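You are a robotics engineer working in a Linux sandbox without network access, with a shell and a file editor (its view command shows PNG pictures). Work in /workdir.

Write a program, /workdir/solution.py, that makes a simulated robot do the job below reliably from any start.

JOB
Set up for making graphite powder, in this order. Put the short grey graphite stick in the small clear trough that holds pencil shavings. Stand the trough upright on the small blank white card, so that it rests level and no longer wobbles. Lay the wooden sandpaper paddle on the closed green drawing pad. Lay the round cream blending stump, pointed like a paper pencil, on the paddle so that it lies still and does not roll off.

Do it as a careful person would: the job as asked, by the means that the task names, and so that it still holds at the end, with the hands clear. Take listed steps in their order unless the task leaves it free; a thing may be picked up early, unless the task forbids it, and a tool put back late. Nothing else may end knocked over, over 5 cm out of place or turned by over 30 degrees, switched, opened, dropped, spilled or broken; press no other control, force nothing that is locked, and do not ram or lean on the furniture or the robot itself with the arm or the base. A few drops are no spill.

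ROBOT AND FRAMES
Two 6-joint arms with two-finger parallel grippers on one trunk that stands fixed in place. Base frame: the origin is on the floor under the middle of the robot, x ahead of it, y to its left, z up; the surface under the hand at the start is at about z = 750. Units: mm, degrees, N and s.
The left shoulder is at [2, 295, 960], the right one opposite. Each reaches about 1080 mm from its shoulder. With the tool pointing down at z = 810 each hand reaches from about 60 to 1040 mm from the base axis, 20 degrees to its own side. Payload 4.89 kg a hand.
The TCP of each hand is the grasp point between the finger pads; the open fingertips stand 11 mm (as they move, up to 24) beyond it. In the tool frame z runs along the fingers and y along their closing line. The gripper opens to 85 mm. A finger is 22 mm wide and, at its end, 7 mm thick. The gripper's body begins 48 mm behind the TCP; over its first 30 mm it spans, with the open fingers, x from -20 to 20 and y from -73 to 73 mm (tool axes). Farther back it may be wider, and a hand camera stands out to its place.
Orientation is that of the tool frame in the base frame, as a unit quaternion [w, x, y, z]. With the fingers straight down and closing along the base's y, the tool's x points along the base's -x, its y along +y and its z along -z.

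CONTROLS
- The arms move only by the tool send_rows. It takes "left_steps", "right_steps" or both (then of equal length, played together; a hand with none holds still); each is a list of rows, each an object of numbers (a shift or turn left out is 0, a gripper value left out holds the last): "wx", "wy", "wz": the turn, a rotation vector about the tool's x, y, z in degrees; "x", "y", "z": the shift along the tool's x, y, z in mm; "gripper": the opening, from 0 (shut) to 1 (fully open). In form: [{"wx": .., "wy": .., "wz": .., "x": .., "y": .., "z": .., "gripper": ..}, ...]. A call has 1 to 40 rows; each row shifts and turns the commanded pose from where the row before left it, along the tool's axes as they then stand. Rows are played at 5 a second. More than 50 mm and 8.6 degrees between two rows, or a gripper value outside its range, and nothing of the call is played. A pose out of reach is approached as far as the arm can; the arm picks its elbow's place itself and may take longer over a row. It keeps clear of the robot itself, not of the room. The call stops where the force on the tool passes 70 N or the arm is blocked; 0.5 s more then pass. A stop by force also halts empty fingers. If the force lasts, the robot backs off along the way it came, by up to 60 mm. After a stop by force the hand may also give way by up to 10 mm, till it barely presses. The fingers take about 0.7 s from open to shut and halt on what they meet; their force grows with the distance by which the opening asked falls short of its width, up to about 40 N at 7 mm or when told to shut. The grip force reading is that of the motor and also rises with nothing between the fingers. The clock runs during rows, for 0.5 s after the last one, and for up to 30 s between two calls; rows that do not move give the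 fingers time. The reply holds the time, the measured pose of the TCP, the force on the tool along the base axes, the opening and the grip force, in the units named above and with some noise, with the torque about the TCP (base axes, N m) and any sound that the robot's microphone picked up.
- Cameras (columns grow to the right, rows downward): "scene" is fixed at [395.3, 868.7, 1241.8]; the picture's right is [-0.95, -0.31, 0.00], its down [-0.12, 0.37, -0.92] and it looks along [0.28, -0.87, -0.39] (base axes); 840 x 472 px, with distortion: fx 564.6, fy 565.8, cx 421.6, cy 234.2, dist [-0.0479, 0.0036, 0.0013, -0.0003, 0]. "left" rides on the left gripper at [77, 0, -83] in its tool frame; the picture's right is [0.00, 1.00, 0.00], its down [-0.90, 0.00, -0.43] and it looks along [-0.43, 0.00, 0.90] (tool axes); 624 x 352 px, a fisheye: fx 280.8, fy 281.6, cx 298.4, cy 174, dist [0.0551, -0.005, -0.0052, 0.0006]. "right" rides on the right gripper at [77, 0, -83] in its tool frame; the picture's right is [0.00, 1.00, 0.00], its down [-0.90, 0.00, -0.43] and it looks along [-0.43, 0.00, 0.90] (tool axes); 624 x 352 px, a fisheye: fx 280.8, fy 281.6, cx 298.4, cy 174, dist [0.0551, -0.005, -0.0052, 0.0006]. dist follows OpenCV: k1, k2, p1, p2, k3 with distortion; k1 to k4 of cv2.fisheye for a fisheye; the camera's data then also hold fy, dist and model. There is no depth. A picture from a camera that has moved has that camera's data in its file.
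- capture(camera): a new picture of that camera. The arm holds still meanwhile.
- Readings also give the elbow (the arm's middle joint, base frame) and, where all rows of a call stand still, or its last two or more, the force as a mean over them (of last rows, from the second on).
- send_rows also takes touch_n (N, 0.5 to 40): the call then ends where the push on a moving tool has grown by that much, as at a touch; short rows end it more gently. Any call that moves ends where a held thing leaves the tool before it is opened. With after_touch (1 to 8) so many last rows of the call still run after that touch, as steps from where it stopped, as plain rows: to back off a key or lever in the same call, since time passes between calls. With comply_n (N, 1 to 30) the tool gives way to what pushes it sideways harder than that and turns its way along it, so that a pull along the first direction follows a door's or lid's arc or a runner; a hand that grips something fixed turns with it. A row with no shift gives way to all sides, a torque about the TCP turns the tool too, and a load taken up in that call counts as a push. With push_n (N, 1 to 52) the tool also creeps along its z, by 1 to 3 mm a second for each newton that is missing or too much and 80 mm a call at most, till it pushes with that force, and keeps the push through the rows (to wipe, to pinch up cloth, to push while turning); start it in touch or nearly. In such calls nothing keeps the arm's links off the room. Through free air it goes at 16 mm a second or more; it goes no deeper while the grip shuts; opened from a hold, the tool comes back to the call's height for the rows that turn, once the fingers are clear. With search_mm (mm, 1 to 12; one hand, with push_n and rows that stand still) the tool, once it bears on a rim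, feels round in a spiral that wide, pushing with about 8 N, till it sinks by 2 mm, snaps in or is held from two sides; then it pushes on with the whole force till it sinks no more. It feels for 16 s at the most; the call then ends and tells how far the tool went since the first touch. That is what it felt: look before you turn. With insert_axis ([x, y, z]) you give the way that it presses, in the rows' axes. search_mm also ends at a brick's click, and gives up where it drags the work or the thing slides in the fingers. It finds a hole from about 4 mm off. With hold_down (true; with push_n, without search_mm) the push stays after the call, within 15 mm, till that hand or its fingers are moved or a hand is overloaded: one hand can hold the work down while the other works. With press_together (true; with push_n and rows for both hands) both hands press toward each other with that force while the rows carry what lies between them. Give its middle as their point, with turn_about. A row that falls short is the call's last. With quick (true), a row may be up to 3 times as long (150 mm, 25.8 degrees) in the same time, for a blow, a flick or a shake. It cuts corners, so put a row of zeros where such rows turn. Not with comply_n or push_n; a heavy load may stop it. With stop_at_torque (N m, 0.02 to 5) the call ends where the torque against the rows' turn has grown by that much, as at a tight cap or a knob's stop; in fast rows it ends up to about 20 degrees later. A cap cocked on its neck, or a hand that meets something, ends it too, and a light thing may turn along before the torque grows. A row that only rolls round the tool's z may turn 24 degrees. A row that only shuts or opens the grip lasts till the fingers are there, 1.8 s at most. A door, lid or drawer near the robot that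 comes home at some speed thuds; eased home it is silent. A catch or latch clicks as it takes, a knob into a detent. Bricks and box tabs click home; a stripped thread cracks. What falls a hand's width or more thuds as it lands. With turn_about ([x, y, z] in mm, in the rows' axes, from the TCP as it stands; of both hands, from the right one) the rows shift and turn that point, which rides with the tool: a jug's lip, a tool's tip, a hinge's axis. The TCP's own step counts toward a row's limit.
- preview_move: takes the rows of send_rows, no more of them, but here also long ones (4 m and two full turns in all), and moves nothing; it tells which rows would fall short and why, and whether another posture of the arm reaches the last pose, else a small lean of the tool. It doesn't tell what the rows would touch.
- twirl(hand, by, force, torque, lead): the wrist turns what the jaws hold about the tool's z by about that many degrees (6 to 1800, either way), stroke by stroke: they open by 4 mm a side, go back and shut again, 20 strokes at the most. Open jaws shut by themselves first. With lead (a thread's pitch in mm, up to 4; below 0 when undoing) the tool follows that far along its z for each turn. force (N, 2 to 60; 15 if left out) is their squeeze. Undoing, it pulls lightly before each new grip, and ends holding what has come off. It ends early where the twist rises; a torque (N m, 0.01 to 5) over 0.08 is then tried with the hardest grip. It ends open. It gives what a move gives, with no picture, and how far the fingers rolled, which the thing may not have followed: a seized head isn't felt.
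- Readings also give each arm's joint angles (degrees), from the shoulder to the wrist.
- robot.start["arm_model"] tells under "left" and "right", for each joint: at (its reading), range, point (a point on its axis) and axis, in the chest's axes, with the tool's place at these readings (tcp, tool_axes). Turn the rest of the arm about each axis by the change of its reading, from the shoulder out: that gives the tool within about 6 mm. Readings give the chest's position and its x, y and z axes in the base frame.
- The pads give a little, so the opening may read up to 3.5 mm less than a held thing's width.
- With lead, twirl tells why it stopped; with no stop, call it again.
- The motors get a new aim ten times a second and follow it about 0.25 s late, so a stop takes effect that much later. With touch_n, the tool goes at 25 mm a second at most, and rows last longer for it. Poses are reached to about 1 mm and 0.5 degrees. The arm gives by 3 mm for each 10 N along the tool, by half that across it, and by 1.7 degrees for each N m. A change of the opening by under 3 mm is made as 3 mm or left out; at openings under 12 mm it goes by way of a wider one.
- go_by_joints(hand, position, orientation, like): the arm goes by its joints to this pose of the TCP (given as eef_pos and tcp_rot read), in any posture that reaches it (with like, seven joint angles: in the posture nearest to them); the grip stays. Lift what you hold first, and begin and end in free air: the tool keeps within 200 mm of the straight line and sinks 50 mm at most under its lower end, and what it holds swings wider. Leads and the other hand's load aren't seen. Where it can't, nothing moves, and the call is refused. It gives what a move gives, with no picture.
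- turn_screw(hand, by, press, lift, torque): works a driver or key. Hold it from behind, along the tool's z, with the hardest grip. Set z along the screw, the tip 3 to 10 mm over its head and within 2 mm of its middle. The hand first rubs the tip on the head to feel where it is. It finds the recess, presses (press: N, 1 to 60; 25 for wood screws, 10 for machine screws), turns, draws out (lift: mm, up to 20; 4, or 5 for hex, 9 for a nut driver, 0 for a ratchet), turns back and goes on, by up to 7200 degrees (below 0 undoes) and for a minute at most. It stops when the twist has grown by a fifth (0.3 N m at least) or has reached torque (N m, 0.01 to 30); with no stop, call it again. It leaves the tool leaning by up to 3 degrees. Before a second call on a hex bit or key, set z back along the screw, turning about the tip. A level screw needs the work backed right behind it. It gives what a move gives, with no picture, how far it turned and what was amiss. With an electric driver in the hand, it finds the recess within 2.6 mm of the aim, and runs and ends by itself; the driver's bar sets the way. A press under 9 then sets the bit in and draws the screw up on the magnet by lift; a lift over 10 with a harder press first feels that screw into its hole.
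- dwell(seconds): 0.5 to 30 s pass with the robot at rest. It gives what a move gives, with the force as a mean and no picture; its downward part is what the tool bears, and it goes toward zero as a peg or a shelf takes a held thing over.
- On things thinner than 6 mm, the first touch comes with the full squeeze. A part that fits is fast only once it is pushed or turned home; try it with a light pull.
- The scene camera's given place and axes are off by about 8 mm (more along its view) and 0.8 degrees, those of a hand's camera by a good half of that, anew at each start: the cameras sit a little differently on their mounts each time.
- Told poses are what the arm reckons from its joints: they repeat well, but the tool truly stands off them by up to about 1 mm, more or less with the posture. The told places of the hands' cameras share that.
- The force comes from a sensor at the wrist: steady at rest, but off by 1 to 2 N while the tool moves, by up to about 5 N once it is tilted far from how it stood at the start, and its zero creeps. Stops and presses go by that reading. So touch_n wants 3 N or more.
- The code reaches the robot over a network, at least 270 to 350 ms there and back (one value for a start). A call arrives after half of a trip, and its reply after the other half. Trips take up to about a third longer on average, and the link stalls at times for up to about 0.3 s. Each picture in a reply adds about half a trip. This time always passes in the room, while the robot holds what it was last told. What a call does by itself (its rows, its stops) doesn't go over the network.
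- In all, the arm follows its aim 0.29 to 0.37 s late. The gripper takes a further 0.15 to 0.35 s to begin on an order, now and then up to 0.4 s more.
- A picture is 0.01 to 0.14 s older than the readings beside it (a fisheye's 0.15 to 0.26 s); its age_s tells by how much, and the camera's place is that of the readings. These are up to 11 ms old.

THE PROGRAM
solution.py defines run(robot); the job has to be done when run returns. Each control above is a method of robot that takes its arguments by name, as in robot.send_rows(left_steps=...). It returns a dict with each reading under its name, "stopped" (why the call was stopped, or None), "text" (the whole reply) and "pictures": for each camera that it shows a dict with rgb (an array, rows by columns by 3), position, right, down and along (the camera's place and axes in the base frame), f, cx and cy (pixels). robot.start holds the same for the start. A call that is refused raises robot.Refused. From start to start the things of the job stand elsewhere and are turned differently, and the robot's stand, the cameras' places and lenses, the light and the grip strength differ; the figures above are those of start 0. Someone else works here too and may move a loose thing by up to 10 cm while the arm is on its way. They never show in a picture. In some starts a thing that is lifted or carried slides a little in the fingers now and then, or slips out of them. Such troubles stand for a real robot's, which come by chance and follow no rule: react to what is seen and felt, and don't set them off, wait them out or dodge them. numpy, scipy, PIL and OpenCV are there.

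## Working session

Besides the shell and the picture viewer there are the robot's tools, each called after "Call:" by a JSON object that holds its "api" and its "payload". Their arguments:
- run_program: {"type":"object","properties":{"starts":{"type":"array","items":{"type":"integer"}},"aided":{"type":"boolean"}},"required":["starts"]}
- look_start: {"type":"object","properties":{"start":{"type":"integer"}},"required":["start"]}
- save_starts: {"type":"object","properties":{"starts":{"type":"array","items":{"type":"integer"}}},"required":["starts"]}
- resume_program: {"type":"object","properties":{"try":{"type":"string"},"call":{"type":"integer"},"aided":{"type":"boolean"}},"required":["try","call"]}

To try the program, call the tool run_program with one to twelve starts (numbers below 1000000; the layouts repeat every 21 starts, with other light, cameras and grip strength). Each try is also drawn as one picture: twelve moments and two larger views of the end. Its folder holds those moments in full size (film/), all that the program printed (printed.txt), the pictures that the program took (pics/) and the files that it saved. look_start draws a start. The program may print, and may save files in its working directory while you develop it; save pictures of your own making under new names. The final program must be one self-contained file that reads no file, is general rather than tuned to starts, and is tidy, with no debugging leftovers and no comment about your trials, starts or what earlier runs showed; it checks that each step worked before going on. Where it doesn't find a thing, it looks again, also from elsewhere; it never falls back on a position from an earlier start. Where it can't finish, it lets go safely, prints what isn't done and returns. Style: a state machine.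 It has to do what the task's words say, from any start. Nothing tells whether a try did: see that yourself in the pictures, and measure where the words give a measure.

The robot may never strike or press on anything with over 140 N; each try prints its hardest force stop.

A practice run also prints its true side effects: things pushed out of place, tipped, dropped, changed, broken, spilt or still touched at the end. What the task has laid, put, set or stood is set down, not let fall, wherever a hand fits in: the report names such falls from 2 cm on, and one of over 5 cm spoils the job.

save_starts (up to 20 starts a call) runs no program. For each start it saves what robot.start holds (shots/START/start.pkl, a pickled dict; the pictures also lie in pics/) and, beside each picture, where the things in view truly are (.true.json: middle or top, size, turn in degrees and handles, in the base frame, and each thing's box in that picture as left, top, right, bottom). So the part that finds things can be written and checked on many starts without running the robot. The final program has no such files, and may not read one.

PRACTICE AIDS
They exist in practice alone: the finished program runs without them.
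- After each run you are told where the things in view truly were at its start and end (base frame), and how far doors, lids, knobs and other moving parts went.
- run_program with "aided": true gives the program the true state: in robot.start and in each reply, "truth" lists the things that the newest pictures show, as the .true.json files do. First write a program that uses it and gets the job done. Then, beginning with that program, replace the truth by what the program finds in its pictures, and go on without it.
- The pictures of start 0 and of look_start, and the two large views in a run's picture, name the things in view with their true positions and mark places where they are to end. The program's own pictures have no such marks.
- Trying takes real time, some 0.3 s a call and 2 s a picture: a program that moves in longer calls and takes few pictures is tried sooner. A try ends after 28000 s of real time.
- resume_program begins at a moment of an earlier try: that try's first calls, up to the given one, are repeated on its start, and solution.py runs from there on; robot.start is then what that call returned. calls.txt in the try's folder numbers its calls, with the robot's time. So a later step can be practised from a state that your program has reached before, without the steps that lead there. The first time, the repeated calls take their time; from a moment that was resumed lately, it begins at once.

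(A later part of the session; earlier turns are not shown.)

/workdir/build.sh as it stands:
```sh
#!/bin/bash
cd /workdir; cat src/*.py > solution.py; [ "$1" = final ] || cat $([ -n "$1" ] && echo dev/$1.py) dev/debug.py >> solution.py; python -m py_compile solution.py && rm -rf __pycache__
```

```bash
cd /workdir && cat src/60_arms.py src/70_planning.py
```

```text
# ---------------------------------------------------------------- the arms

class Reach:
    """One arm's workspace, from the lengths in the robot's model of it."""

    MAX_TWIST = 165.0

    def __init__(self, model, chest):
        point, axis, tcp = np.array(model["point"]), np.array(model["axis"]), np.array(model["tcp"])
        self.base = point[0] + chest
        self.length = sum(np.linalg.norm(np.cross(point[b] - point[a], axis[1])) for a, b in ((1, 3), (3, 4)))
        self.offset = (point[6] - point[0]) @ axis[1]
        self.wrist = abs((point[6] - point[4]) @ axis[5])
        self.tool = abs((tcp - point[5]) @ axis[6])
        self.failures = []      # poses in which this arm has had no success

    def posture(self, poses):
        """The arm's bearing, and by how much it could stretch further."""
        along = tool_axes(poses)[..., 2]
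        wrist = poses[..., :3] - self.tool * along - self.base
        radius = np.maximum(np.hypot(wrist[..., 0], wrist[..., 1]), 200)
        bearing = np.degrees(np.arctan2(wrist[..., 1], wrist[..., 0]) - np.arcsin(self.offset / radius))
        outward = np.cross(along, at_height(heading(bearing + 90), 0))
        inner = wrist - self.wrist * outward / np.linalg.norm(outward, axis=-1, keepdims=True)
        return bearing, self.length - np.sqrt(np.abs((inner ** 2).sum(-1) - self.offset ** 2))

    def unwound(self, poses):
        """The same poses, with yaws that tell how far the wrist is twisted."""
        poses = np.array(poses, float)
        bearing, _ = self.posture(poses)
        poses[..., 3] = bearing + wrap(poses[..., 3] - bearing)
        return poses

    def spare(self, poses):
        """The mm of reach that are left; below 0 the arm can't take the pose."""
        bearing, spare = self.posture(poses)
        return np.where(np.abs(poses[..., 3] - bearing) < self.MAX_TWIST, spare - 5, -100)


class Arms:
    """Moves the hands through poses of the base frame and takes their pictures."""

    def __init__(self, robot):
        self.robot, self.reading = robot, robot.start
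        chest = np.array(robot.start["chest position"])
        self.reach = {hand: Reach(robot.start["arm_model"][hand], chest) for hand in HANDS}
        self.pose = {hand: self.measured(hand) for hand in HANDS}
        self.mounts = {hand: np.zeros(6) for hand in HANDS}
        self.tints = dict.fromkeys(HANDS, 1.0)
        self.tints = {hand: self.view_of(hand, robot.start["pictures"][hand]).hand_tint() for hand in HANDS}

    def measured(self, hand):
        turn = Rotation.from_quat(np.roll(self.reading[hand + "_tcp_rot"], -1)).as_matrix()
        angles = Rotation.from_matrix(turn @ TOOL_DOWN).as_euler("ZYX", degrees=True) * (1, -1, 1)
        return self.reach[hand].unwound(np.r_[self.reading[hand + "_eef_pos"], angles])

    def opening(self, hand):
        return self.reading[hand + "_opening"]

    def presses(self, hand):
        return self.reading[hand + "_grasp_force"] > 2

    def holds(self, hand, width):
        """Whether the fingers press on something of about this width."""
        return self.presses(hand) and abs(self.opening(hand) - width) < 2.8

    def can_reach(self, xy):
        return np.min([np.linalg.norm(xy - reach.base[:2], axis=-1) for reach in self.reach.values()], 0) < 1080

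    def rows(self, hand, path, step):
        poses = [self.pose[hand]]
        for goal in np.reshape(path, (-1, 6)):
            change = goal - poses[-1]
            count = int(np.ceil(max(np.linalg.norm(change[:3]) / step, np.linalg.norm(change[3:]) / 6.5)))
            poses.extend(np.linspace(poses[-1], goal, count + 1)[1:])
        axes = tool_axes(poses)
        return [dict(zip(("x", "y", "z", "wx", "wy", "wz"), map(float, np.r_[
            axes[i].T @ (poses[i + 1] - poses[i])[:3],
            Rotation.from_matrix(axes[i].T @ axes[i + 1]).as_rotvec(degrees=True)])))
            for i in range(len(poses) - 1)]

    def move(self, paths, step=35.0, **options):
        """Leads each hand through its poses. Returns whether all of them got there."""
        rows = {hand: self.rows(hand, path, step) for hand, path in paths.items()}
        count = max(map(len, rows.values())) + 1
        for first in range(0, count, 40):
            self.reading = self.robot.send_rows(**options, **{
                hand + "_steps": (own + [{}] * count)[first:min(first + 40, count)] for hand, own in rows.items()})
            if self.reading["stopped"]:
                break
        arrived = not self.reading["stopped"]
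        for hand, path in paths.items():
            goal, measured = np.reshape(path, (-1, 6))[-1], self.measured(hand)
            there = np.abs(goal - measured).max() < 7
            self.pose[hand] = goal.copy() if there and not self.reading["stopped"] else measured
            arrived &= there
        return arrived

    def shift_to(self, hand, z, step=20.0, **options):
        """Moves a hand straight up or down."""
        goal = self.pose[hand].copy()
        goal[2] = z
        return self.move({hand: goal}, step, **options)

    def grip(self, hand, *openings):
        """Drives the fingers to one opening after another."""
        rows = [{"gripper": min(opening / FULL_OPENING, 1.0)} for opening in openings]
        self.reading = self.robot.send_rows(**{hand + "_steps": rows})
        if self.reading["stopped"]:
            self.pose[hand] = self.measured(hand)

    def lag(self, hand):
        """How far the hand stands off the place that it was told."""
        return np.r_[(self.measured(hand) - self.pose[hand])[:3].clip(-3, 3), 0, 0, 0]

    def wait(self, seconds):
        self.reading = self.robot.dwell(seconds=seconds)

    def view_of(self, hand, picture):
        return View(hand, picture, self.measured(hand), self.opening(hand), self.mounts[hand], self.tints[hand])

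    def look(self, hand):
        return self.view_of(hand, self.robot.capture(camera=hand)["pictures"][hand])


# ---------------------------------------------------------------- planning

HOVER = 70.0        # the empty hand looks from this far over its grasp
CARRY = 18.0        # a load travels this far over the desk
LOAD_GAP = 12.0     # and this far over anything else
HAND_GAP = 25.0
SQUEEZE = 4.0       # the fingers are told to close this much beyond a thing's width
RELEASE = 8.0       # and to open this much wider than it


def hand_points(opening):
    """Points on the hand's surface, in the tool frame; closer together on the fingers."""
    points = []
    for x0, x1, y0, y1, z0, z1 in gripper_boxes(opening):
        spacing = 6 if z1 > -15 else 14
        points += [at_height(lattice(x0, x1, y0, y1, spacing), z) for z in (z1, max(z0, z1 - 45))]
    return np.concatenate(points)


@dataclass
class Grip:
    """How a hand holds a thing: at `u` along it, turned against it, with the TCP at a height over its underside."""
    hand: str
    u: float
    width: float
    opening: float
    turn: float
    pitch: float
    roll: float
    height: float
    floor: float    # the height from which the thing is taken
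    cost: float

    def poses(self, reach, spots, floor, roll=0.0):
        """The hand's poses for the thing at these spots."""
        spots = np.reshape(spots, (-1, 3))
        poses = np.c_[to_desk(spots, [(self.u, 0)])[:, 0], np.full(len(spots), floor + self.height),
                      spots[:, 2] + self.turn, np.tile((self.pitch, roll), (len(spots), 1))]
        poses[:, :2] -= (fingertip_reach(self.width) - 3) * tool_axes(poses)[:, :2, 2]
        return reach.unwound(poses)

    def pick_pose(self, reach, spot):
        return self.poses(reach, spot, self.floor, self.roll)[0]

    def spot(self, pose):
        """Where the held thing is, and the height of its underside."""
        xy = pose[:2] + (fingertip_reach(self.width) - 3) * tool_axes(pose)[:2, 2]
        yaw = pose[3] - self.turn
        return np.r_[xy - self.u * heading(yaw), yaw], pose[2] - self.height

    def load_points(self, thing, pose):
        """The held thing's underside in the tool frame."""
        spot, floor = self.spot(pose)
        return (at_height(to_desk(spot, thing.footprint(7)), floor) - pose[:3]) @ tool_axes(pose)


def reach_cost(reach, poses, rise):
    """Infinite where the arm can't take a pose or rise over it.

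    Dear near full stretch, across the middle and close to earlier failures.
    """
    spare = np.minimum(reach.spare(poses), reach.spare(raised(poses, rise)))
    cost = 0.25 * np.maximum(25 - spare, 0) + 0.03 * np.maximum(-np.sign(reach.base[1]) * poses[..., 1] - 100, 0)
    for failure in reach.failures:
        cost = cost + 8 * np.exp(-(((poses - failure) / (20, 20, np.inf, 30, 20, 20)) ** 2).sum(-1))
    return np.where(spare > 0, cost, np.inf)


def crowding(relief, pose, points):
    """The fingers' gap over what is under them, and a cost for things close beside the hand."""
    gaps = [relief.gap(pose[None], points, margin)[0] for margin in Relief.MARGINS]
    return gaps[0], 7.0 * (gaps[1] < -1) + 2.0 * (gaps[2] < -1)


def possible_grips(thing, spot, scene, arms, relief):
    """All ways to take a thing at this spot, the best first."""
    pitches = [p for p in range(-32, 33, 8) if abs(p) <= thing.max_pitch]
    rolls = sorted({share * thing.max_roll for share in (-1, -0.5, 0, 0.5, 1)})
    floors, found = scene.possible_floors(thing, spot), []
    for (u, turn, width, tips, cost), room, floor in itertools.product(thing.grips, (20, 11), floors):
        opening = min(width + room, FULL_OPENING)
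        points = np.concatenate([hand_points(opening), hand_points(width)])
        for hand, flip, pitch, roll in itertools.product(HANDS, (0, 180), pitches, rolls):
            height = tips - (points @ tool_axes((0, 0, 0, 0, pitch, roll))[2]).min()
            grip = Grip(hand, u, width, opening, turn + flip, pitch, roll, height, floor,
                        cost + 3 * (room < 20) + 0.3 * abs(pitch) + 0.9 * abs(roll) + 4 * (floor > floors[0]))
            pose = grip.poses(arms.reach[hand], spot, floor, roll)[0]
            grip.cost += reach_cost(arms.reach[hand], pose, HOVER - 20)
            if np.isfinite(grip.cost):
                gap, crowded = crowding(relief, pose, points)
                if gap > -1.2:
                    grip.height += max(0.8 - gap, 0)
                    grip.cost += crowded + 3 * (gap < 0.8)
                    found.append(grip)
    return sorted(found, key=lambda grip: grip.cost)


@dataclass
class Places:
    """Spots where a thing may be set down, all at one height."""
    spots: np.ndarray
    costs: np.ndarray
    floor: float
    rise: float = CARRY     # the load arrives this far over a place


def places_on(thing, target, scene):
    """The places for a thing on its target; those in the middle and wholly on it are the cheapest."""
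    local = thing.rests
    room = inside(target.bed, to_desk(local, thing.footprint(200))).min(1)
    costs = 0.04 * np.linalg.norm(local[:, :2] - local[0, :2], axis=1) + 0.6 * (min(room.max(), 12) - room).clip(0)
    spot = scene.spots[target]
    spots = np.c_[to_desk(spot, local[:, :2]), spot[2] + local[:, 2]]
    good = (inside(target.bed, to_desk(local, thing.bearing)).min(1) > 4) & scene.on_desk(spots[:, :2])
    return Places(spots[good], costs[good], scene.floors[target] + target.bed[3],
                  max(CARRY, target.height - target.bed[3] + LOAD_GAP))


def free_places(thing, scene, relief):
    """Bare places near the middle of the desk, where either hand can take a thing up again."""
    spots = np.array([(x, y, yaw) for x, y in lattice(400, 760, -300, 300, 40) for yaw in range(0, 360, 30)])
    under = to_desk(spots, thing.footprint(10))
    good = ((relief.at(under, 16) == 0) & scene.on_bare_desk(under)).all(1)
    good &= scene.on_desk(under - (40, 0)).all(1)
    return Places(spots[good], 0.05 * np.abs(spots[good, 1]) + 0.02 * np.abs(spots[good, 0] - 580), DESK)


def bent_path(start, goal, bend):
    """Evenly spaced poses from start to goal; `bend` holds two sine waves each for x, y and yaw."""
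    share = np.linspace(0, 1, 40)
    path = start + np.outer(share, goal - start)
    path[:, [0, 1, 3]] += np.sin(np.pi * np.outer(share, (1, 2))) @ bend
    path[:, :2] = path[:, :2].clip(np.min([start[:2], goal[:2], (340, -620)], 0),
                                   np.max([start[:2], goal[:2], (1100, 620)], 0))
    change = np.diff(path, axis=0, prepend=path[:1])
    steps = np.maximum(np.linalg.norm(change[:, :2], axis=1) / 20, np.linalg.norm(change[:, 3:], axis=1) / 6)
    along = np.cumsum(steps + 1e-6)
    return np.stack([np.interp(np.linspace(0, along[-1], int(along[-1]) + 2), along, part) for part in path.T], -1)


def route(reach, scene, relief, start, goal, points, loaded, tries=400):
    """The best way for a hand from one pose to another, and its cost; None if there is none.

    The way is as low as the relief allows. It is bent to stay in reach, and to keep a load over the free desk.
    """
    def rate(bend):
        path = bent_path(start, goal, bend)
        path[:, 2] = min(start[2], goal[2])
        from_ends = np.min([np.abs(path - pose)[:, [0, 1, 3]].sum(1) for pose in (start, goal)], 0)
        gaps = relief.gap(path, points, np.choose(np.digitize(from_ends, (25, 60)), Relief.MARGINS))
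        lift = ((LOAD_GAP if loaded else HAND_GAP) - gaps).clip(0)
        risk = loaded * (0.6 * (lift > 0) + 0.015 * lift + 0.15 * ~scene.on_bare_desk(path[:, :2])
                         + 0.4 * ~scene.on_desk(path[:, :2] - (60, 0))
                         + 1.5 * ~scene.on_desk(path[:, :2] - (25, 0))).sum()
        lift[[0, -1]] = np.maximum(lift[[0, -1]], (start[2], goal[2]) - path[0, 2])
        steps = np.abs(np.subtract.outer(np.arange(len(path)), np.arange(len(path))))
        path[:, 2] += (lift - 15 * np.maximum(steps - 1, 0)).max(1)
        short = -2 - reach.spare(path).min()
        risk += 1000 + short if short > 0 else 0
        return 0.1 * len(path) + risk, risk, bend, path

    random = np.random.default_rng(0)
    cost, risk, bend, path = rate(np.zeros((2, 3)))
    for attempt in range(tries):
        if risk == 0:
            break
        change = random.normal(size=(2, 3)) * [(150, 150, 35), (70, 70, 18)] * random.uniform()
        trial = rate(change if attempt < tries / 2 else bend + change / 3)
        if trial[0] < cost:
            cost, risk, bend, path = trial
    return (np.vstack([path, goal]), cost) if risk < 1000 else None


@dataclass
class Transfer:
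    grip: Grip
    pick: np.ndarray
    put: np.ndarray
    rise: float
    cost: float


def plan_transfer(thing, grips, places, scene, arms, relief, held_at=None):
    """The cheapest grip and place between which the hand can carry a thing; None if there is none."""
    options, cheapest = [], np.inf
    for grip in grips if len(places.spots) else ():
        if grip.cost > cheapest + 15:
            break
        reach = arms.reach[grip.hand]
        pick = grip.pick_pose(reach, scene.spots[thing]) if held_at is None else held_at
        puts = grip.poses(reach, places.spots, places.floor)
        costs = grip.cost + places.costs + reach_cost(reach, puts, HOVER - 20) + 0.02 * np.abs(puts[:, 3] - pick[3])
        costs += 0.004 * np.linalg.norm(puts[:, :2] - pick[:2], axis=1)
        cheapest = min(cheapest, costs.min())
        options += [Transfer(grip, pick, puts[i], places.rise, costs[i])
                    for i in np.argsort(costs)[:4 if held_at is None else 40] if np.isfinite(costs[i])]
    best, routed = None, 0
    for option in sorted(options, key=lambda option: option.cost)[:400]:
        if routed >= (60 if best is None else 10):
            break
        grip, reach = option.grip, arms.reach[option.grip.hand]
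        gap, crowded = crowding(relief, option.put, hand_points(grip.width + RELEASE))
        load = grip.load_points(thing, option.put)
        if gap < -1.2 or relief.gap(option.put[None], load, 3)[0] < -1.2:
            continue
        start, goal = raised(option.pick, CARRY * (held_at is None)), raised(option.put, option.rise)
        way = route(reach, scene, relief, start, goal, np.concatenate([hand_points(grip.width), load]), True, 100)
        routed += 1
        if way is not None:
            option.cost += crowded + way[1]
            best = option if best is None or option.cost < best.cost else best
    return best


@dataclass
class Stroke:
    """The fingertips draw a thing over its floor, from behind it or pressing on its top."""
    hand: str
    opening: float
    start: np.ndarray
    shift: np.ndarray
    on_top: bool
    cost: float


def plan_stroke(thing, scene, arms):
    """The best stroke that brings a thing to where a hand can take it; None if there is none."""
    spot, floor = scene.spots[thing], scene.floors[thing]
    others, everything = scene.relief(thing), scene.relief(None)
    middle = to_desk(spot, [(thing.grips[0][0], 0)])[0]
    strokes = []
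    for turn, length in itertools.product((0, 90, 180, 270), (70, 40)):
        yaw, lengthwise = spot[2] + turn, turn % 180 == 0
        shift, opening = -length * heading(yaw), 0.0 if lengthwise else 26.0
        way = to_desk(spot + np.outer(np.linspace(0.3, 1, 8), np.r_[shift, 0]), thing.footprint(7, 5 * lengthwise))
        if others.at(way, 3).max() > floor - DESK + 1 or not scene.on_desk(way - (20, 0)).all():
            continue
        grips = possible_grips(thing, spot + np.r_[shift, 0], scene, arms, others)
        worth = 6 * lengthwise + (grips[0].cost if grips else 100 + 0.2 * shift[0])
        back = ((to_desk(spot, thing.footprint(200)) - middle) @ heading(yaw)).max()
        offsets, points = [0] * thing.flat_top + list(back + np.arange(6, 30, 4)), hand_points(opening)
        for hand, flip, pitch, offset in itertools.product(HANDS, (0, 180), (8, 24, 40), offsets):
            angles = (yaw + flip, -pitch if flip else pitch, 0)
            placed = points @ tool_axes((0, 0, 0, *angles)).T
            edge = placed[placed[:, 2] < placed[:, 2].min() + 0.1].mean(0)
            contact = np.r_[middle + offset * heading(yaw), floor + (1.5 if offset else thing.height)]
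            path = arms.reach[hand].unwound([np.r_[contact - edge + np.r_[share * shift, 0], angles]
                                             for share in np.linspace(0, 1, 8)])
            cost = (worth + reach_cost(arms.reach[hand], path, HOVER - 20).max() + 0.1 * pitch
                    + (0.1 * (offset - back) if offset else 10.5) + crowding(others, path[0], points)[1])
            if (np.isfinite(cost) and others.gap(path, points, 3).min() > -0.5
                    and everything.gap(path[:1], points, 3)[0] > -0.5):
                strokes.append(Stroke(hand, opening, path[0], shift, not offset, cost))
    return min(strokes, key=lambda stroke: stroke.cost, default=None)
```

```bash
cd /workdir && cat src/80_job.py; cat dev/debug.py
```

```text
# ---------------------------------------------------------------- the job

# Poses of the right hand; the left one takes their mirror images, in an order that keeps the two apart.
TOUR = np.array([(430, -170, 1020, 0, -8, 0), (540, -480, 1020, 75, 0, 0), (780, -520, 1020, 90, 0, 0),
                 (800, -330, 1020, 0, 10, 0), (800, -160, 1020, -85, 0, 0), (680, -120, 1020, 0, 0, 0),
                 (560, -140, 1020, -85, 0, 0)], float)
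PARKED = np.array([360, -600, 1000, -20, 0, 0], float)
MIRROR = {"right": np.ones(6), "left": np.array([1, -1, 1, -1, 1, -1])}
# Where a loaded hand stops, (ahead of, beside) the place for its load, so that its camera sees past the load.
LOOKOUTS = ((20, 105), (20, -105), (30, 55), (30, -55), (110, 0), (30, 0), (0, 0))
AWKWARD = 15.0      # a grip that costs more is only used after a closer look
MAX_VISITS = 14


def apart(thing, spot, other):
    """How far the ends of a thing lie apart between two spots."""
    turn = np.radians(wrap(spot[2] - other[2], thing.period))
    return np.linalg.norm(spot[:2] - other[:2]) + abs(turn) * thing.length / 2


class Job:
    """A state machine: each state is a method that returns the next one."""

    def __init__(self, robot):
        self.robot, self.arms = robot, Arms(robot)
        self.scene = self.thing = self.target = self.transfer = self.sought = self.looking_hand = None
        self.put_on = None      # the target of the present transfer; None for a place on the bare desk
        self.unseen = []        # the spots at which the hovering hand didn't see the thing
        self.misses = []        # the spots from which the fingers came away empty
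        self.inspected = []     # the spots round which the hand has looked closely

    def run(self):
        state, visits = self.survey, Counter()
        try:
            while state is not None:
                visits[state.__name__, self.thing] += 1
                if visits[state.__name__, self.thing] > MAX_VISITS:
                    raise Stuck(f"too many attempts to {state.__name__.replace('_', ' ')}")
                state = state()
        except (Stuck, self.robot.Refused) as trouble:
            self.give_up(trouble)

    # ------------------------------------------------------------ states

    def survey(self):
        """Looks over the whole desk, tunes the cameras and finds the things."""
        views = [self.arms.view_of(hand, self.robot.start["pictures"][hand]) for hand in HANDS] + self.tour(0)
        if not calibrate(views, self.arms.mounts):
            views += self.tour(1)
            calibrate(views, self.arms.mounts)
        rough = Scene(views)
        if not rough.find_anywhere([PAD], views, self.arms.can_reach):
            calibrate(views, self.arms.mounts, lambda xy: inside(PAD.bed, to_thing(rough.spots[PAD], xy)) < -20)
        self.scene = Scene(views)
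        self.scene.find_anywhere(THINGS, views, self.arms.can_reach)
        return self.choose_step

    def choose_step(self):
        for thing, target in STEPS:
            if not self.scene.lies_on(thing, target):
                self.thing, self.target = thing, target
                return self.plan
        return self.review

    def plan(self):
        """Chooses hand, grip and place; if no hand can do it in one go, a place in between."""
        scene, thing = self.scene, self.thing
        for needed in (thing, self.target):
            if needed not in scene.spots:
                self.sought = needed
                return self.search_desk
        relief = scene.relief(thing)
        grips = possible_grips(thing, scene.spots[thing], scene, self.arms, relief)
        direct = plan_transfer(thing, grips, places_on(thing, self.target, scene), scene, self.arms, relief)
        self.transfer, self.put_on = direct, self.target
        if direct is not None and direct.grip.cost < AWKWARD:
            return self.approach
        if not self.count(self.inspected):
            return self.inspect
        relay = plan_transfer(thing, grips, free_places(thing, scene, relief), scene, self.arms, relief)
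        if relay is not None and (direct is None or relay.grip.cost < direct.grip.cost - 8):
            self.transfer, self.put_on = relay, None
        return self.draw_out if self.transfer is None else self.approach

    def inspect(self):
        """Looks closely round the thing, to learn how much room there really is."""
        views = list(self.looks_at(self.scene.spots[self.thing]))
        lost = views and not self.scene.find_near(self.thing, views)
        self.inspected.append(self.scene.spots[self.thing])
        if lost:
            self.sought = self.thing
            return self.search_near
        return self.plan

    def draw_out(self):
        """Slides a thing that is hemmed in or too far off to where it can be taken."""
        arms, stroke = self.arms, plan_stroke(self.thing, self.scene, self.arms)
        if stroke is None:
            raise Stuck(f"no hand can take the {self.thing.name} where it lies")
        hand, start = stroke.hand, stroke.start
        self.make_room_for(hand)
        arms.grip(hand, stroke.opening)
        if self.travel(hand, raised(start, HOVER - 20)):
            if arms.shift_to(hand, start[2] + 6, 5.0, touch_n=5):
                arms.shift_to(hand, start[2] - 3 * stroke.on_top, 1.0, touch_n=3)
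            if arms.pose[hand][2] < start[2] + 3:
                arms.shift_to(hand, arms.pose[hand][2] - 1.2 * stroke.on_top)
                arms.move({hand: arms.pose[hand] + np.r_[stroke.shift, 0, 0, 0, 0]}, 4.0, touch_n=12)
                arms.shift_to(hand, start[2] + 4)
                self.scene.note(self.thing, self.scene.spots[self.thing] + np.r_[arms.pose[hand][:2] - start[:2], 0])
            arms.shift_to(hand, start[2] + HOVER - 20, 8.0)
        self.sought = self.thing
        return self.search_near

    def approach(self):
        """Hovers over the thing and checks that it still lies there, unless a search has just confirmed that."""
        grip, planned = self.transfer.grip, self.scene.spots[self.thing]
        self.make_room_for(grip.hand)
        self.arms.grip(grip.hand, grip.opening)
        if not self.travel(grip.hand, self.hover_over(self.transfer.pick)):
            return self.plan
        if not (self.scene.find_near(self.thing, [self.look(grip.hand)]) or self.count(self.unseen)):
            self.unseen.append(planned)
            self.sought = self.thing
            return self.search_near
        return self.grasp if apart(self.thing, self.scene.spots[self.thing], planned) < 7 else self.choose_step

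    def grasp(self):
        arms, grip, spot = self.arms, self.transfer.grip, self.scene.spots[self.thing]
        hover = arms.pose[grip.hand].copy()
        pick = grip.pick_pose(arms.reach[grip.hand], spot)
        pick[3] = hover[3] + wrap(pick[3] - hover[3])
        arms.move({grip.hand: np.r_[pick[:2], hover[2], pick[3:]]})
        if arms.shift_to(grip.hand, pick[2] + 6, 5.0, touch_n=5):
            arms.move({grip.hand: pick - arms.lag(grip.hand)}, 2.0, touch_n=4)
        misses = self.count(self.misses)
        if arms.pose[grip.hand][2] - pick[2] < (25 if misses else 3):
            arms.grip(grip.hand, grip.width + SQUEEZE, grip.width - SQUEEZE)
            if arms.holds(grip.hand, grip.width):
                self.unseen, self.misses = [], []
                return self.lift
            arms.grip(grip.hand, grip.opening)
        self.unseen, self.misses = [], self.misses + [spot]
        arms.reach[grip.hand].failures.append(pick)
        arms.shift_to(grip.hand, hover[2], 10.0)
        if misses >= 3:
            self.scene.forget(self.thing)
        return self.plan

    def lift(self):
        grip = self.transfer.grip
        self.transfer.pick = self.arms.pose[grip.hand] + self.arms.lag(grip.hand)
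        grip.height = self.transfer.pick[2] - grip.floor
        self.arms.shift_to(grip.hand, self.transfer.pick[2] + CARRY, 6.0)
        if not self.loaded():
            return self.recover
        return self.carry if self.put_on is None else self.aim

    def aim(self):
        """Takes the load up to its target and checks where that lies now."""
        arms, scene, grip = self.arms, self.scene, self.transfer.grip
        planned, views = scene.spots[self.put_on], []
        for pose in self.lookouts():
            self.travel(grip.hand, pose, loaded=True)
            if not self.loaded():
                return self.recover
            views.append(arms.look(grip.hand).without(self.thing.corners(*grip.spot(arms.pose[grip.hand]))))
            if scene.find_near(self.put_on, views):
                break
        else:
            return self.put_back
        transfer = plan_transfer(self.thing, [grip], places_on(self.thing, self.put_on, scene), scene, arms,
                                 scene.relief(self.thing), arms.pose[grip.hand])
        if transfer is None:
            return self.put_back
        self.transfer = replace(transfer, pick=self.transfer.pick)
        return self.carry if apart(self.put_on, scene.spots[self.put_on], planned) < 10 else self.aim

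    def carry(self):
        arrived = self.travel(self.transfer.grip.hand, raised(self.transfer.put, self.transfer.rise), loaded=True)
        if not self.loaded():
            return self.recover
        return self.set_down if arrived else self.put_back

    def put_back(self):
        """Returns the load to where it was taken, so that the empty hand can look at the target."""
        self.transfer = replace(self.transfer, put=self.transfer.pick, rise=CARRY)
        self.sought, self.put_on = self.target, None
        return self.carry

    def set_down(self):
        """Lowers the load until it bears on something, and lets go there."""
        arms, grip, put = self.arms, self.transfer.grip, self.transfer.put
        touched = not (arms.shift_to(grip.hand, put[2] + 7, 4.0, touch_n=4)
                       and arms.shift_to(grip.hand, put[2] - 5, 1.0, touch_n=3))
        if touched and 2.5 < arms.pose[grip.hand][2] - put[2] < 16 and self.loaded():
            arms.shift_to(grip.hand, put[2] - 1, 1.0, touch_n=8)
        if not self.loaded():
            return self.recover
        if not touched or arms.pose[grip.hand][2] - put[2] > 12:
            arms.shift_to(grip.hand, put[2] + self.transfer.rise, 8.0)
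            return self.put_back
        arms.grip(grip.hand, grip.width + RELEASE)
        self.scene.note(self.thing, grip.spot(arms.pose[grip.hand])[0])
        arms.wait(0.5)
        arms.shift_to(grip.hand, arms.pose[grip.hand][2] + 15, 5.0)
        arms.move({grip.hand: self.hover_over(put)}, 20.0)
        return self.verify

    def verify(self):
        """Checks from above that the thing lies where it was put."""
        hand = self.transfer.grip.hand
        if self.put_on is None:
            return self.plan if self.sought is None else self.search_near
        if self.scene.relief(None).gap(self.arms.pose[hand][None], hand_points(FULL_OPENING), 8)[0] > 5:
            self.arms.grip(hand, FULL_OPENING)
        self.arms.wait(1.0)
        views = [self.look(hand)]
        for thing in (self.target, self.thing):
            if not self.scene.find_near(thing, views):
                self.sought = thing
                return self.search_near
        return self.choose_step

    def recover(self):
        """The load has left the fingers: it is looked for round the place where that happened."""
        grip = self.transfer.grip
        self.scene.note(self.thing, grip.spot(self.arms.pose[grip.hand])[0])
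        self.let_go(grip.hand)
        self.arms.wait(2.0)
        self.sought = self.thing
        return self.search_near

    def search_near(self):
        views = []
        for view in self.looks_at(self.scene.spots[self.sought]):
            views.append(view)
            if self.scene.find_near(self.sought, views, 190.0):
                self.sought = None
                return self.choose_step
        self.scene.forget(self.sought)
        return self.search_desk

    def search_desk(self):
        for variant in (1, 2):
            if not self.scene.find_anywhere([self.sought], self.tour(variant), self.arms.can_reach):
                self.sought = None
                return self.choose_step
            self.scene.refuted[self.sought].clear()
        raise Stuck(f"the {self.sought.name} is not to be found")

    def review(self):
        """Looks at both piles once more: all has to lie as asked, and lie still."""
        for pile in ((CARD, TROUGH, STICK), (PAD, PADDLE, STUMP)):
            views, missing = [], pile
            for view in self.looks_at(self.scene.spots[pile[1]]):
                views.append(view)
                missing = [thing for thing in pile if not self.scene.find_near(thing, views)]
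                if not missing:
                    break
            if missing:
                self.sought = missing[0]
                return self.search_near
        return self.watch if all(self.scene.lies_on(*step) for step in STEPS) else self.choose_step

    def watch(self):
        """Makes sure that the stump does not creep: two pictures from one pose have to agree."""
        spots = []
        for pause in (0.5, 4.0):
            self.arms.wait(pause)
            if not self.scene.find_near(STUMP, [self.look(self.looking_hand)]):
                return self.review
            spots.append(self.scene.spots[STUMP])
        still = abs(to_thing(spots[0], spots[1][:2])[1]) < 1.5
        return self.finish if still and self.scene.lies_on(STUMP, PADDLE) else self.review

    def finish(self):
        for hand in HANDS:
            self.park(hand)
        print("Done: stick in the trough, trough on the card, paddle on the pad, stump on the paddle.")
        return None

    def give_up(self, trouble):
        print(f"Stopped: {trouble}.")
        for thing, target in STEPS:
            if self.scene is None or not self.scene.lies_on(thing, target):
                print(f"Not done: the {thing.name} is not seen {'in' if target is TROUGH else 'on'} the {target.name}.")
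        with suppress(self.robot.Refused):
            if self.transfer and self.loaded():
                self.travel(self.transfer.grip.hand, raised(self.transfer.pick, CARRY), loaded=True)
            for hand in HANDS:
                self.let_go(hand)

    # ------------------------------------------------------------ moves that several states use

    def tour(self, variant):
        """Takes both cameras over the whole desk; each variant looks from other poses."""
        if self.scene is not None:
            for hand in HANDS:
                self.park(hand)
                self.arms.grip(hand, FULL_OPENING)
        poses = TOUR + np.array([(0, 0, 0, 0, 0, 0), (-35, -25, -15, 25, 0, 0), (-15, -50, -25, -25, 0, 0)])[variant]
        views = []
        for right, left in zip(poses, np.roll(poses, -2, axis=0)):
            self.arms.move({"right": right, "left": left * MIRROR["left"]}, 45.0)
            views += [self.arms.look(hand) for hand in HANDS]
        return views

    def look(self, hand):
        """A picture with an empty hand; it also clears space in the clutter."""
        view = self.arms.look(hand)
        self.scene.clutter.carve([view])
        self.looking_hand = hand
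        return view

    def looks_at(self, spot):
        """Yields pictures of a place from one side after another."""
        hand = min(HANDS, key=lambda hand: np.linalg.norm(spot[:2] - self.arms.reach[hand].base[:2]))
        reach, relief, points = self.arms.reach[hand], self.scene.relief(None), hand_points(FULL_OPENING)
        outward = np.degrees(np.arctan2(*(spot[:2] - reach.base[:2])[::-1]))
        self.make_room_for(hand)
        for turn in (0, 80, -80, 150):
            for back in (0, 50, 100, 150, 200):
                xy = spot[:2] + 10 * heading(outward + turn) - back * heading(outward)
                pose = reach.unwound(np.r_[xy, DESK + 110, outward + turn, back / 10 * (turn == 0), 0])
                pose[2] += max(20 - relief.gap(pose[None], points, 16)[0], 0)
                if reach.spare(pose) > 0 and self.travel(hand, pose):
                    self.arms.grip(hand, FULL_OPENING)
                    yield self.look(hand)
                    break

    def hover_over(self, pose):
        reach = self.arms.reach[self.transfer.grip.hand]
        poses = [raised(pose, by) for by in (HOVER, HOVER - 10, HOVER - 20)]
        return next((pose for pose in poses if reach.spare(pose) > 0), poses[-1])

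    def lookouts(self):
        """Yields the lookouts that are free and over the desk, first those on the hand's side of the target."""
        grip, put = self.transfer.grip, self.transfer.put
        relief, frame = self.scene.relief(self.thing), put[[0, 1, 3]]
        points = np.concatenate([hand_points(grip.width), grip.load_points(self.thing, put)])
        side = np.copysign(1, to_thing(frame, self.arms.pose[grip.hand][:2])[1])
        for xy in to_desk(frame, np.multiply(LOOKOUTS, (1, side))):
            pose = np.r_[xy, put[2] + CARRY, put[3:]]
            pose[2] += max(LOAD_GAP - relief.gap(pose[None], points, 8)[0], 0)
            if (pose[2] < put[2] + self.transfer.rise + 15 and self.arms.reach[grip.hand].spare(pose) > 0
                    and (self.scene.on_desk(xy - (25, 0)) or np.allclose(xy, put[:2]))):
                yield pose

    def count(self, spots):
        """How many of these spots are the thing's present one."""
        return sum(apart(self.thing, self.scene.spots[self.thing], spot) < 7 for spot in spots)

    def loaded(self):
        return self.arms.holds(self.transfer.grip.hand, self.transfer.grip.width)

    def travel(self, hand, goal, loaded=False):
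        """Goes to a pose on a way that clears the relief. Returns whether the hand got there."""
        start, points = self.arms.pose[hand], hand_points(self.arms.opening(hand))
        if loaded:
            points = np.concatenate([points, self.transfer.grip.load_points(self.thing, start)])
        relief = self.scene.relief(self.thing if loaded else None)
        way = route(self.arms.reach[hand], self.scene, relief, start, goal, points, loaded)
        arrived = way is not None and self.arms.move({hand: way[0]}, 25.0 if loaded else 40.0)
        if not arrived and (not loaded or self.loaded()):
            self.arms.reach[hand].failures.append(goal)
        return arrived

    def park(self, hand):
        goal = PARKED * MIRROR[hand]
        if np.abs(self.arms.pose[hand] - goal).max() > 5 and not self.travel(hand, goal):
            raise Stuck(f"the {hand} hand can't get out of the way")

    def make_room_for(self, hand):
        self.park("left" if hand == "right" else "right")

    def let_go(self, hand):
        """Sets down whatever the hand still holds, opens it and lifts it clear."""
        arms = self.arms
        if arms.presses(hand):
            arms.shift_to(hand, DESK + fingertip_reach(arms.opening(hand)), 2.0, touch_n=3)
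        arms.grip(hand, arms.opening(hand) + SQUEEZE + RELEASE)
        arms.shift_to(hand, max(arms.pose[hand][2], DESK + 90), 8.0)


def run(robot):
    Job(robot).run()


# ---- development logging
import pickle as _pk, time as _time, traceback as _tb
_LOG, _OUT, _JOB, _TRUTH = [], [], [None], {}
_NAMES = {'graphite stick': STICK, 'shavings tray': TROUGH, 'small mount board': CARD, 'sandpaper lead pointer': PADDLE, 'drawing pad': PAD, 'blending stump': STUMP}
def _say(*a): _OUT.append(' '.join(str(np.round(x, 1)) if isinstance(x, (np.ndarray, float)) else str(x) for x in a))
def _true(th):
    t = _TRUTH.get(th)
    if t is None: return None
    c = np.array(t['centre'][:2], float) + (10 * heading(t['yaw'] + 90) if th is TROUGH else 0)
    return np.r_[c, t['yaw'] + (90 if th in (STICK, TROUGH, PAD) else 0)]
def _patch(cls, name):
    def deco(f):
        old = getattr(cls, name)
        def new(self, *a, **k): return f(old, self, *a, **k)
        new.__name__ = name
        setattr(cls, name, new)
    return deco
def _log(arms, hand, pic, truth):
    j = _JOB[0]
    for t in truth or []:
        if t['name'] in _NAMES: _TRUTH[_NAMES[t['name']]] = t
    _LOG.append(dict(tag=getattr(j, 'now', 'start'), hand=hand, pic=pic, pose=arms.measured(hand), opening=arms.opening(hand), truth=truth,
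                     thing=j.thing and j.thing.name, mount=arms.mounts[hand], grip=j.transfer and dict(vars(j.transfer.grip)),
                     spots=j.scene and {t.name: (s.copy(), j.scene.floors[t]) for t, s in j.scene.spots.items()}))
@_patch(Arms, 'look')
def _(old, self, hand):
    r = self.robot.capture(camera=hand); _log(self, hand, r['pictures'][hand], r.get('truth'))
    return self.view_of(hand, r['pictures'][hand])
@_patch(Arms, 'move')
def _(old, self, paths, *a, **k):
    ok = old(self, paths, *a, **k)
    for h, p in paths.items():
        p = np.reshape(p, (-1, 6))
        if not ok or len(p) > 1: _say('    move', h, 'ok' if ok else 'SHORT', p[-1], 'top', p[:, 2].max(), 'err', self.measured(h) - p[-1], (self.reading['stopped'] or '')[:110], '' if ok else self.reading[h + '_wrist_force'])
    return ok
@_patch(Arms, 'grip')
def _(old, self, hand, *o):
    t = self.reading['t']; old(self, hand, *o); _say('    grip', hand, float(o[-1]), 'dt', self.reading['t'] - t, 'at', self.measured(hand)[:3], '->', self.opening(hand), self.reading[hand + '_grasp_force'], 'err', (self.measured(hand) - self.pose[hand]), 'F', self.reading[hand + '_wrist_force'], 'STOP ' + self.reading['stopped'] if self.reading['stopped'] else '')
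@_patch(Scene, 'best_sighting')
def _(old, self, th, views, cands, known=None):
    s = old(self, th, views, cands, known); t = _true(th)
    _say('    see', th.name, len(views), 'NONE' if s is None else 's%.2f m%.2f v%.2f' % (s.score, s.margin + 0, s.seen), '' if s is None else s.spot,
         '' if s is None or t is None else 'err %s' % np.round(np.r_[to_thing(t, s.spot[:2]), wrap(s.spot[2] - t[2], th.period)], 1))
    return s
for _n in 'survey choose_step plan inspect draw_out approach grasp lift carry aim put_back set_down verify recover search_near search_desk review watch finish'.split():
    if hasattr(Job, _n):
        @_patch(Job, _n)
        def _(old, self, n=_n):
            self.now = n; _say(n, self.thing and self.thing.name, 't', self.arms.reading['t'], 'pic', len(_LOG)); c = _time.process_time()
            r = old(self); self.path.append(n); self.cpu[n] += _time.process_time() - c
            if n == 'plan' and self.transfer: g = self.transfer.grip; _say('    plan', g.hand, 'u', g.u, 'open', g.opening, 'cost', float(g.cost), float(self.transfer.cost), self.transfer.pick, self.transfer.put, 'RELAY' * (self.put_on is None))
            return r
class _Spy:
    def __init__(self, robot): self._r, self._last, self._n = robot, '', 0
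    def __getattr__(self, n):
        f = getattr(self._r, n)
        if n not in ('send_rows', 'dwell', 'capture'): return f
        def g(**k):
            r = f(**k); self._n += 1
            s = ''.join(l for l in r['text'].split('\n') if 'stops so far' in l)
            if s and s != self._last: _say('    FORCESTOP call', self._n, 't', r['t'], s, r['stopped'], {a: (b if not isinstance(b, list) else len(b)) for a, b in k.items()}); print('FORCESTOP', self._n, getattr(_JOB[0], 'now', ''), s)
            self._last = s or self._last
            for l in r['text'].split('\n'):
                if 'sound' in l or 'heard' in l: _say('    SOUND', l)
            return r
        return g
def run(robot):
    robot = _Spy(robot)
    np.set_printoptions(suppress=True, linewidth=200)
    j = _JOB[0] = Job(robot); j.path = []; j.cpu = Counter()
    for h in HANDS: _log(j.arms, h, robot.start['pictures'][h], robot.start.get('truth'))
    try: j.run()
    except Exception: _say(_tb.format_exc()); print(_tb.format_exc()[-600:])
    finally:
        _say({k: round(v, 1) for k, v in j.cpu.items()})
        open('out.txt', 'w').write('\n'.join(_OUT) + '\n'); _pk.dump(_LOG, open('log.pkl', 'wb'))
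        c = Counter(j.path); print('states', len(j.path), {k: v for k, v in c.items() if v > {'choose_step': 5, 'survey': 1, 'review': 1, 'watch': 1, 'finish': 1}.get(k, 4 if k in 'plan approach grasp lift carry aim set_down verify'.split() else 0)}, 'pics', len(_LOG))
```

```bash
cd /workdir && ./build.sh fault && tail -1 solution.py && df -h /workdir | tail -1 && du -sh runs && cat dev/odd.py dev/ed.py
```

```text
        c = Counter(j.path); print('states', len(j.path), {k: v for k, v in c.items() if v > {'choose_step': 5, 'survey': 1, 'review': 1, 'watch': 1, 'finish': 1}.get(k, 4 if k in 'plan approach grasp lift carry aim set_down verify'.split() else 0)}, 'pics', len(_LOG))
/dev/vda        252G  3.7G   78G   5% /
2.2G	runs
"""odd.py RUN... : the lines round anything unusual"""
import sys,re
for d in sys.argv[1:]:
    L=open(d+'/out.txt').read().split('\n'); S=[i for i,l in enumerate(L) if l and l[0] not in ' {']
    nxt=dict(survey='choose_step',choose_step='plan review',plan='approach',approach='grasp',grasp='lift',lift='aim',aim='carry',carry='set_down',set_down='verify',verify='choose_step',review='watch',watch='finish')
    out=[]
    for a,b in zip(S,S[1:]):
        n,m=L[a].split()[0],L[b].split()[0]
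        bad=m not in nxt.get(n,'').split()
        for l in L[a:b]:
            e=re.search(r'err \[(.*?)\]',l)
            if l.startswith('    see') and (not e or max(map(abs,map(float,e.group(1).split())))>3.2): bad=True
            if 'FORCESTOP' in l or 'SOUND' in l: bad=True
        if bad and n!='choose_step': out+=[re.sub(r' +',' ',re.sub(r'stopped in row \d+ \(\w+ hand\): (.{25}).*',r'\1',l))[:130] for l in L[a:b] if not re.match(r'    (move \w+ ok|grip \w+ 85)',l) and not (n=='survey' and l.startswith('    see') and (e:=re.search(r'err \[(.*?)\]',l)) and max(map(abs,map(float,e.group(1).split())))<=3.2)]
    if out: print('==',d); print('\n'.join(out[:int(__import__('os').environ.get('N',45))]))
def sub(f,a,b,n=1):
    f='/workdir/'+f; s=open(f).read(); assert s.count(a)>=1,(f,a); open(f,'w').write(s.replace(a,b) if n==0 else s.replace(a,b,n))
def between(f,a,b,new):
    f='/workdir/'+f; s=open(f).read(); i=s.index(a); j=s.index(b,i) if b else len(s); open(f,'w').write(s[:i]+new+s[j:])
```

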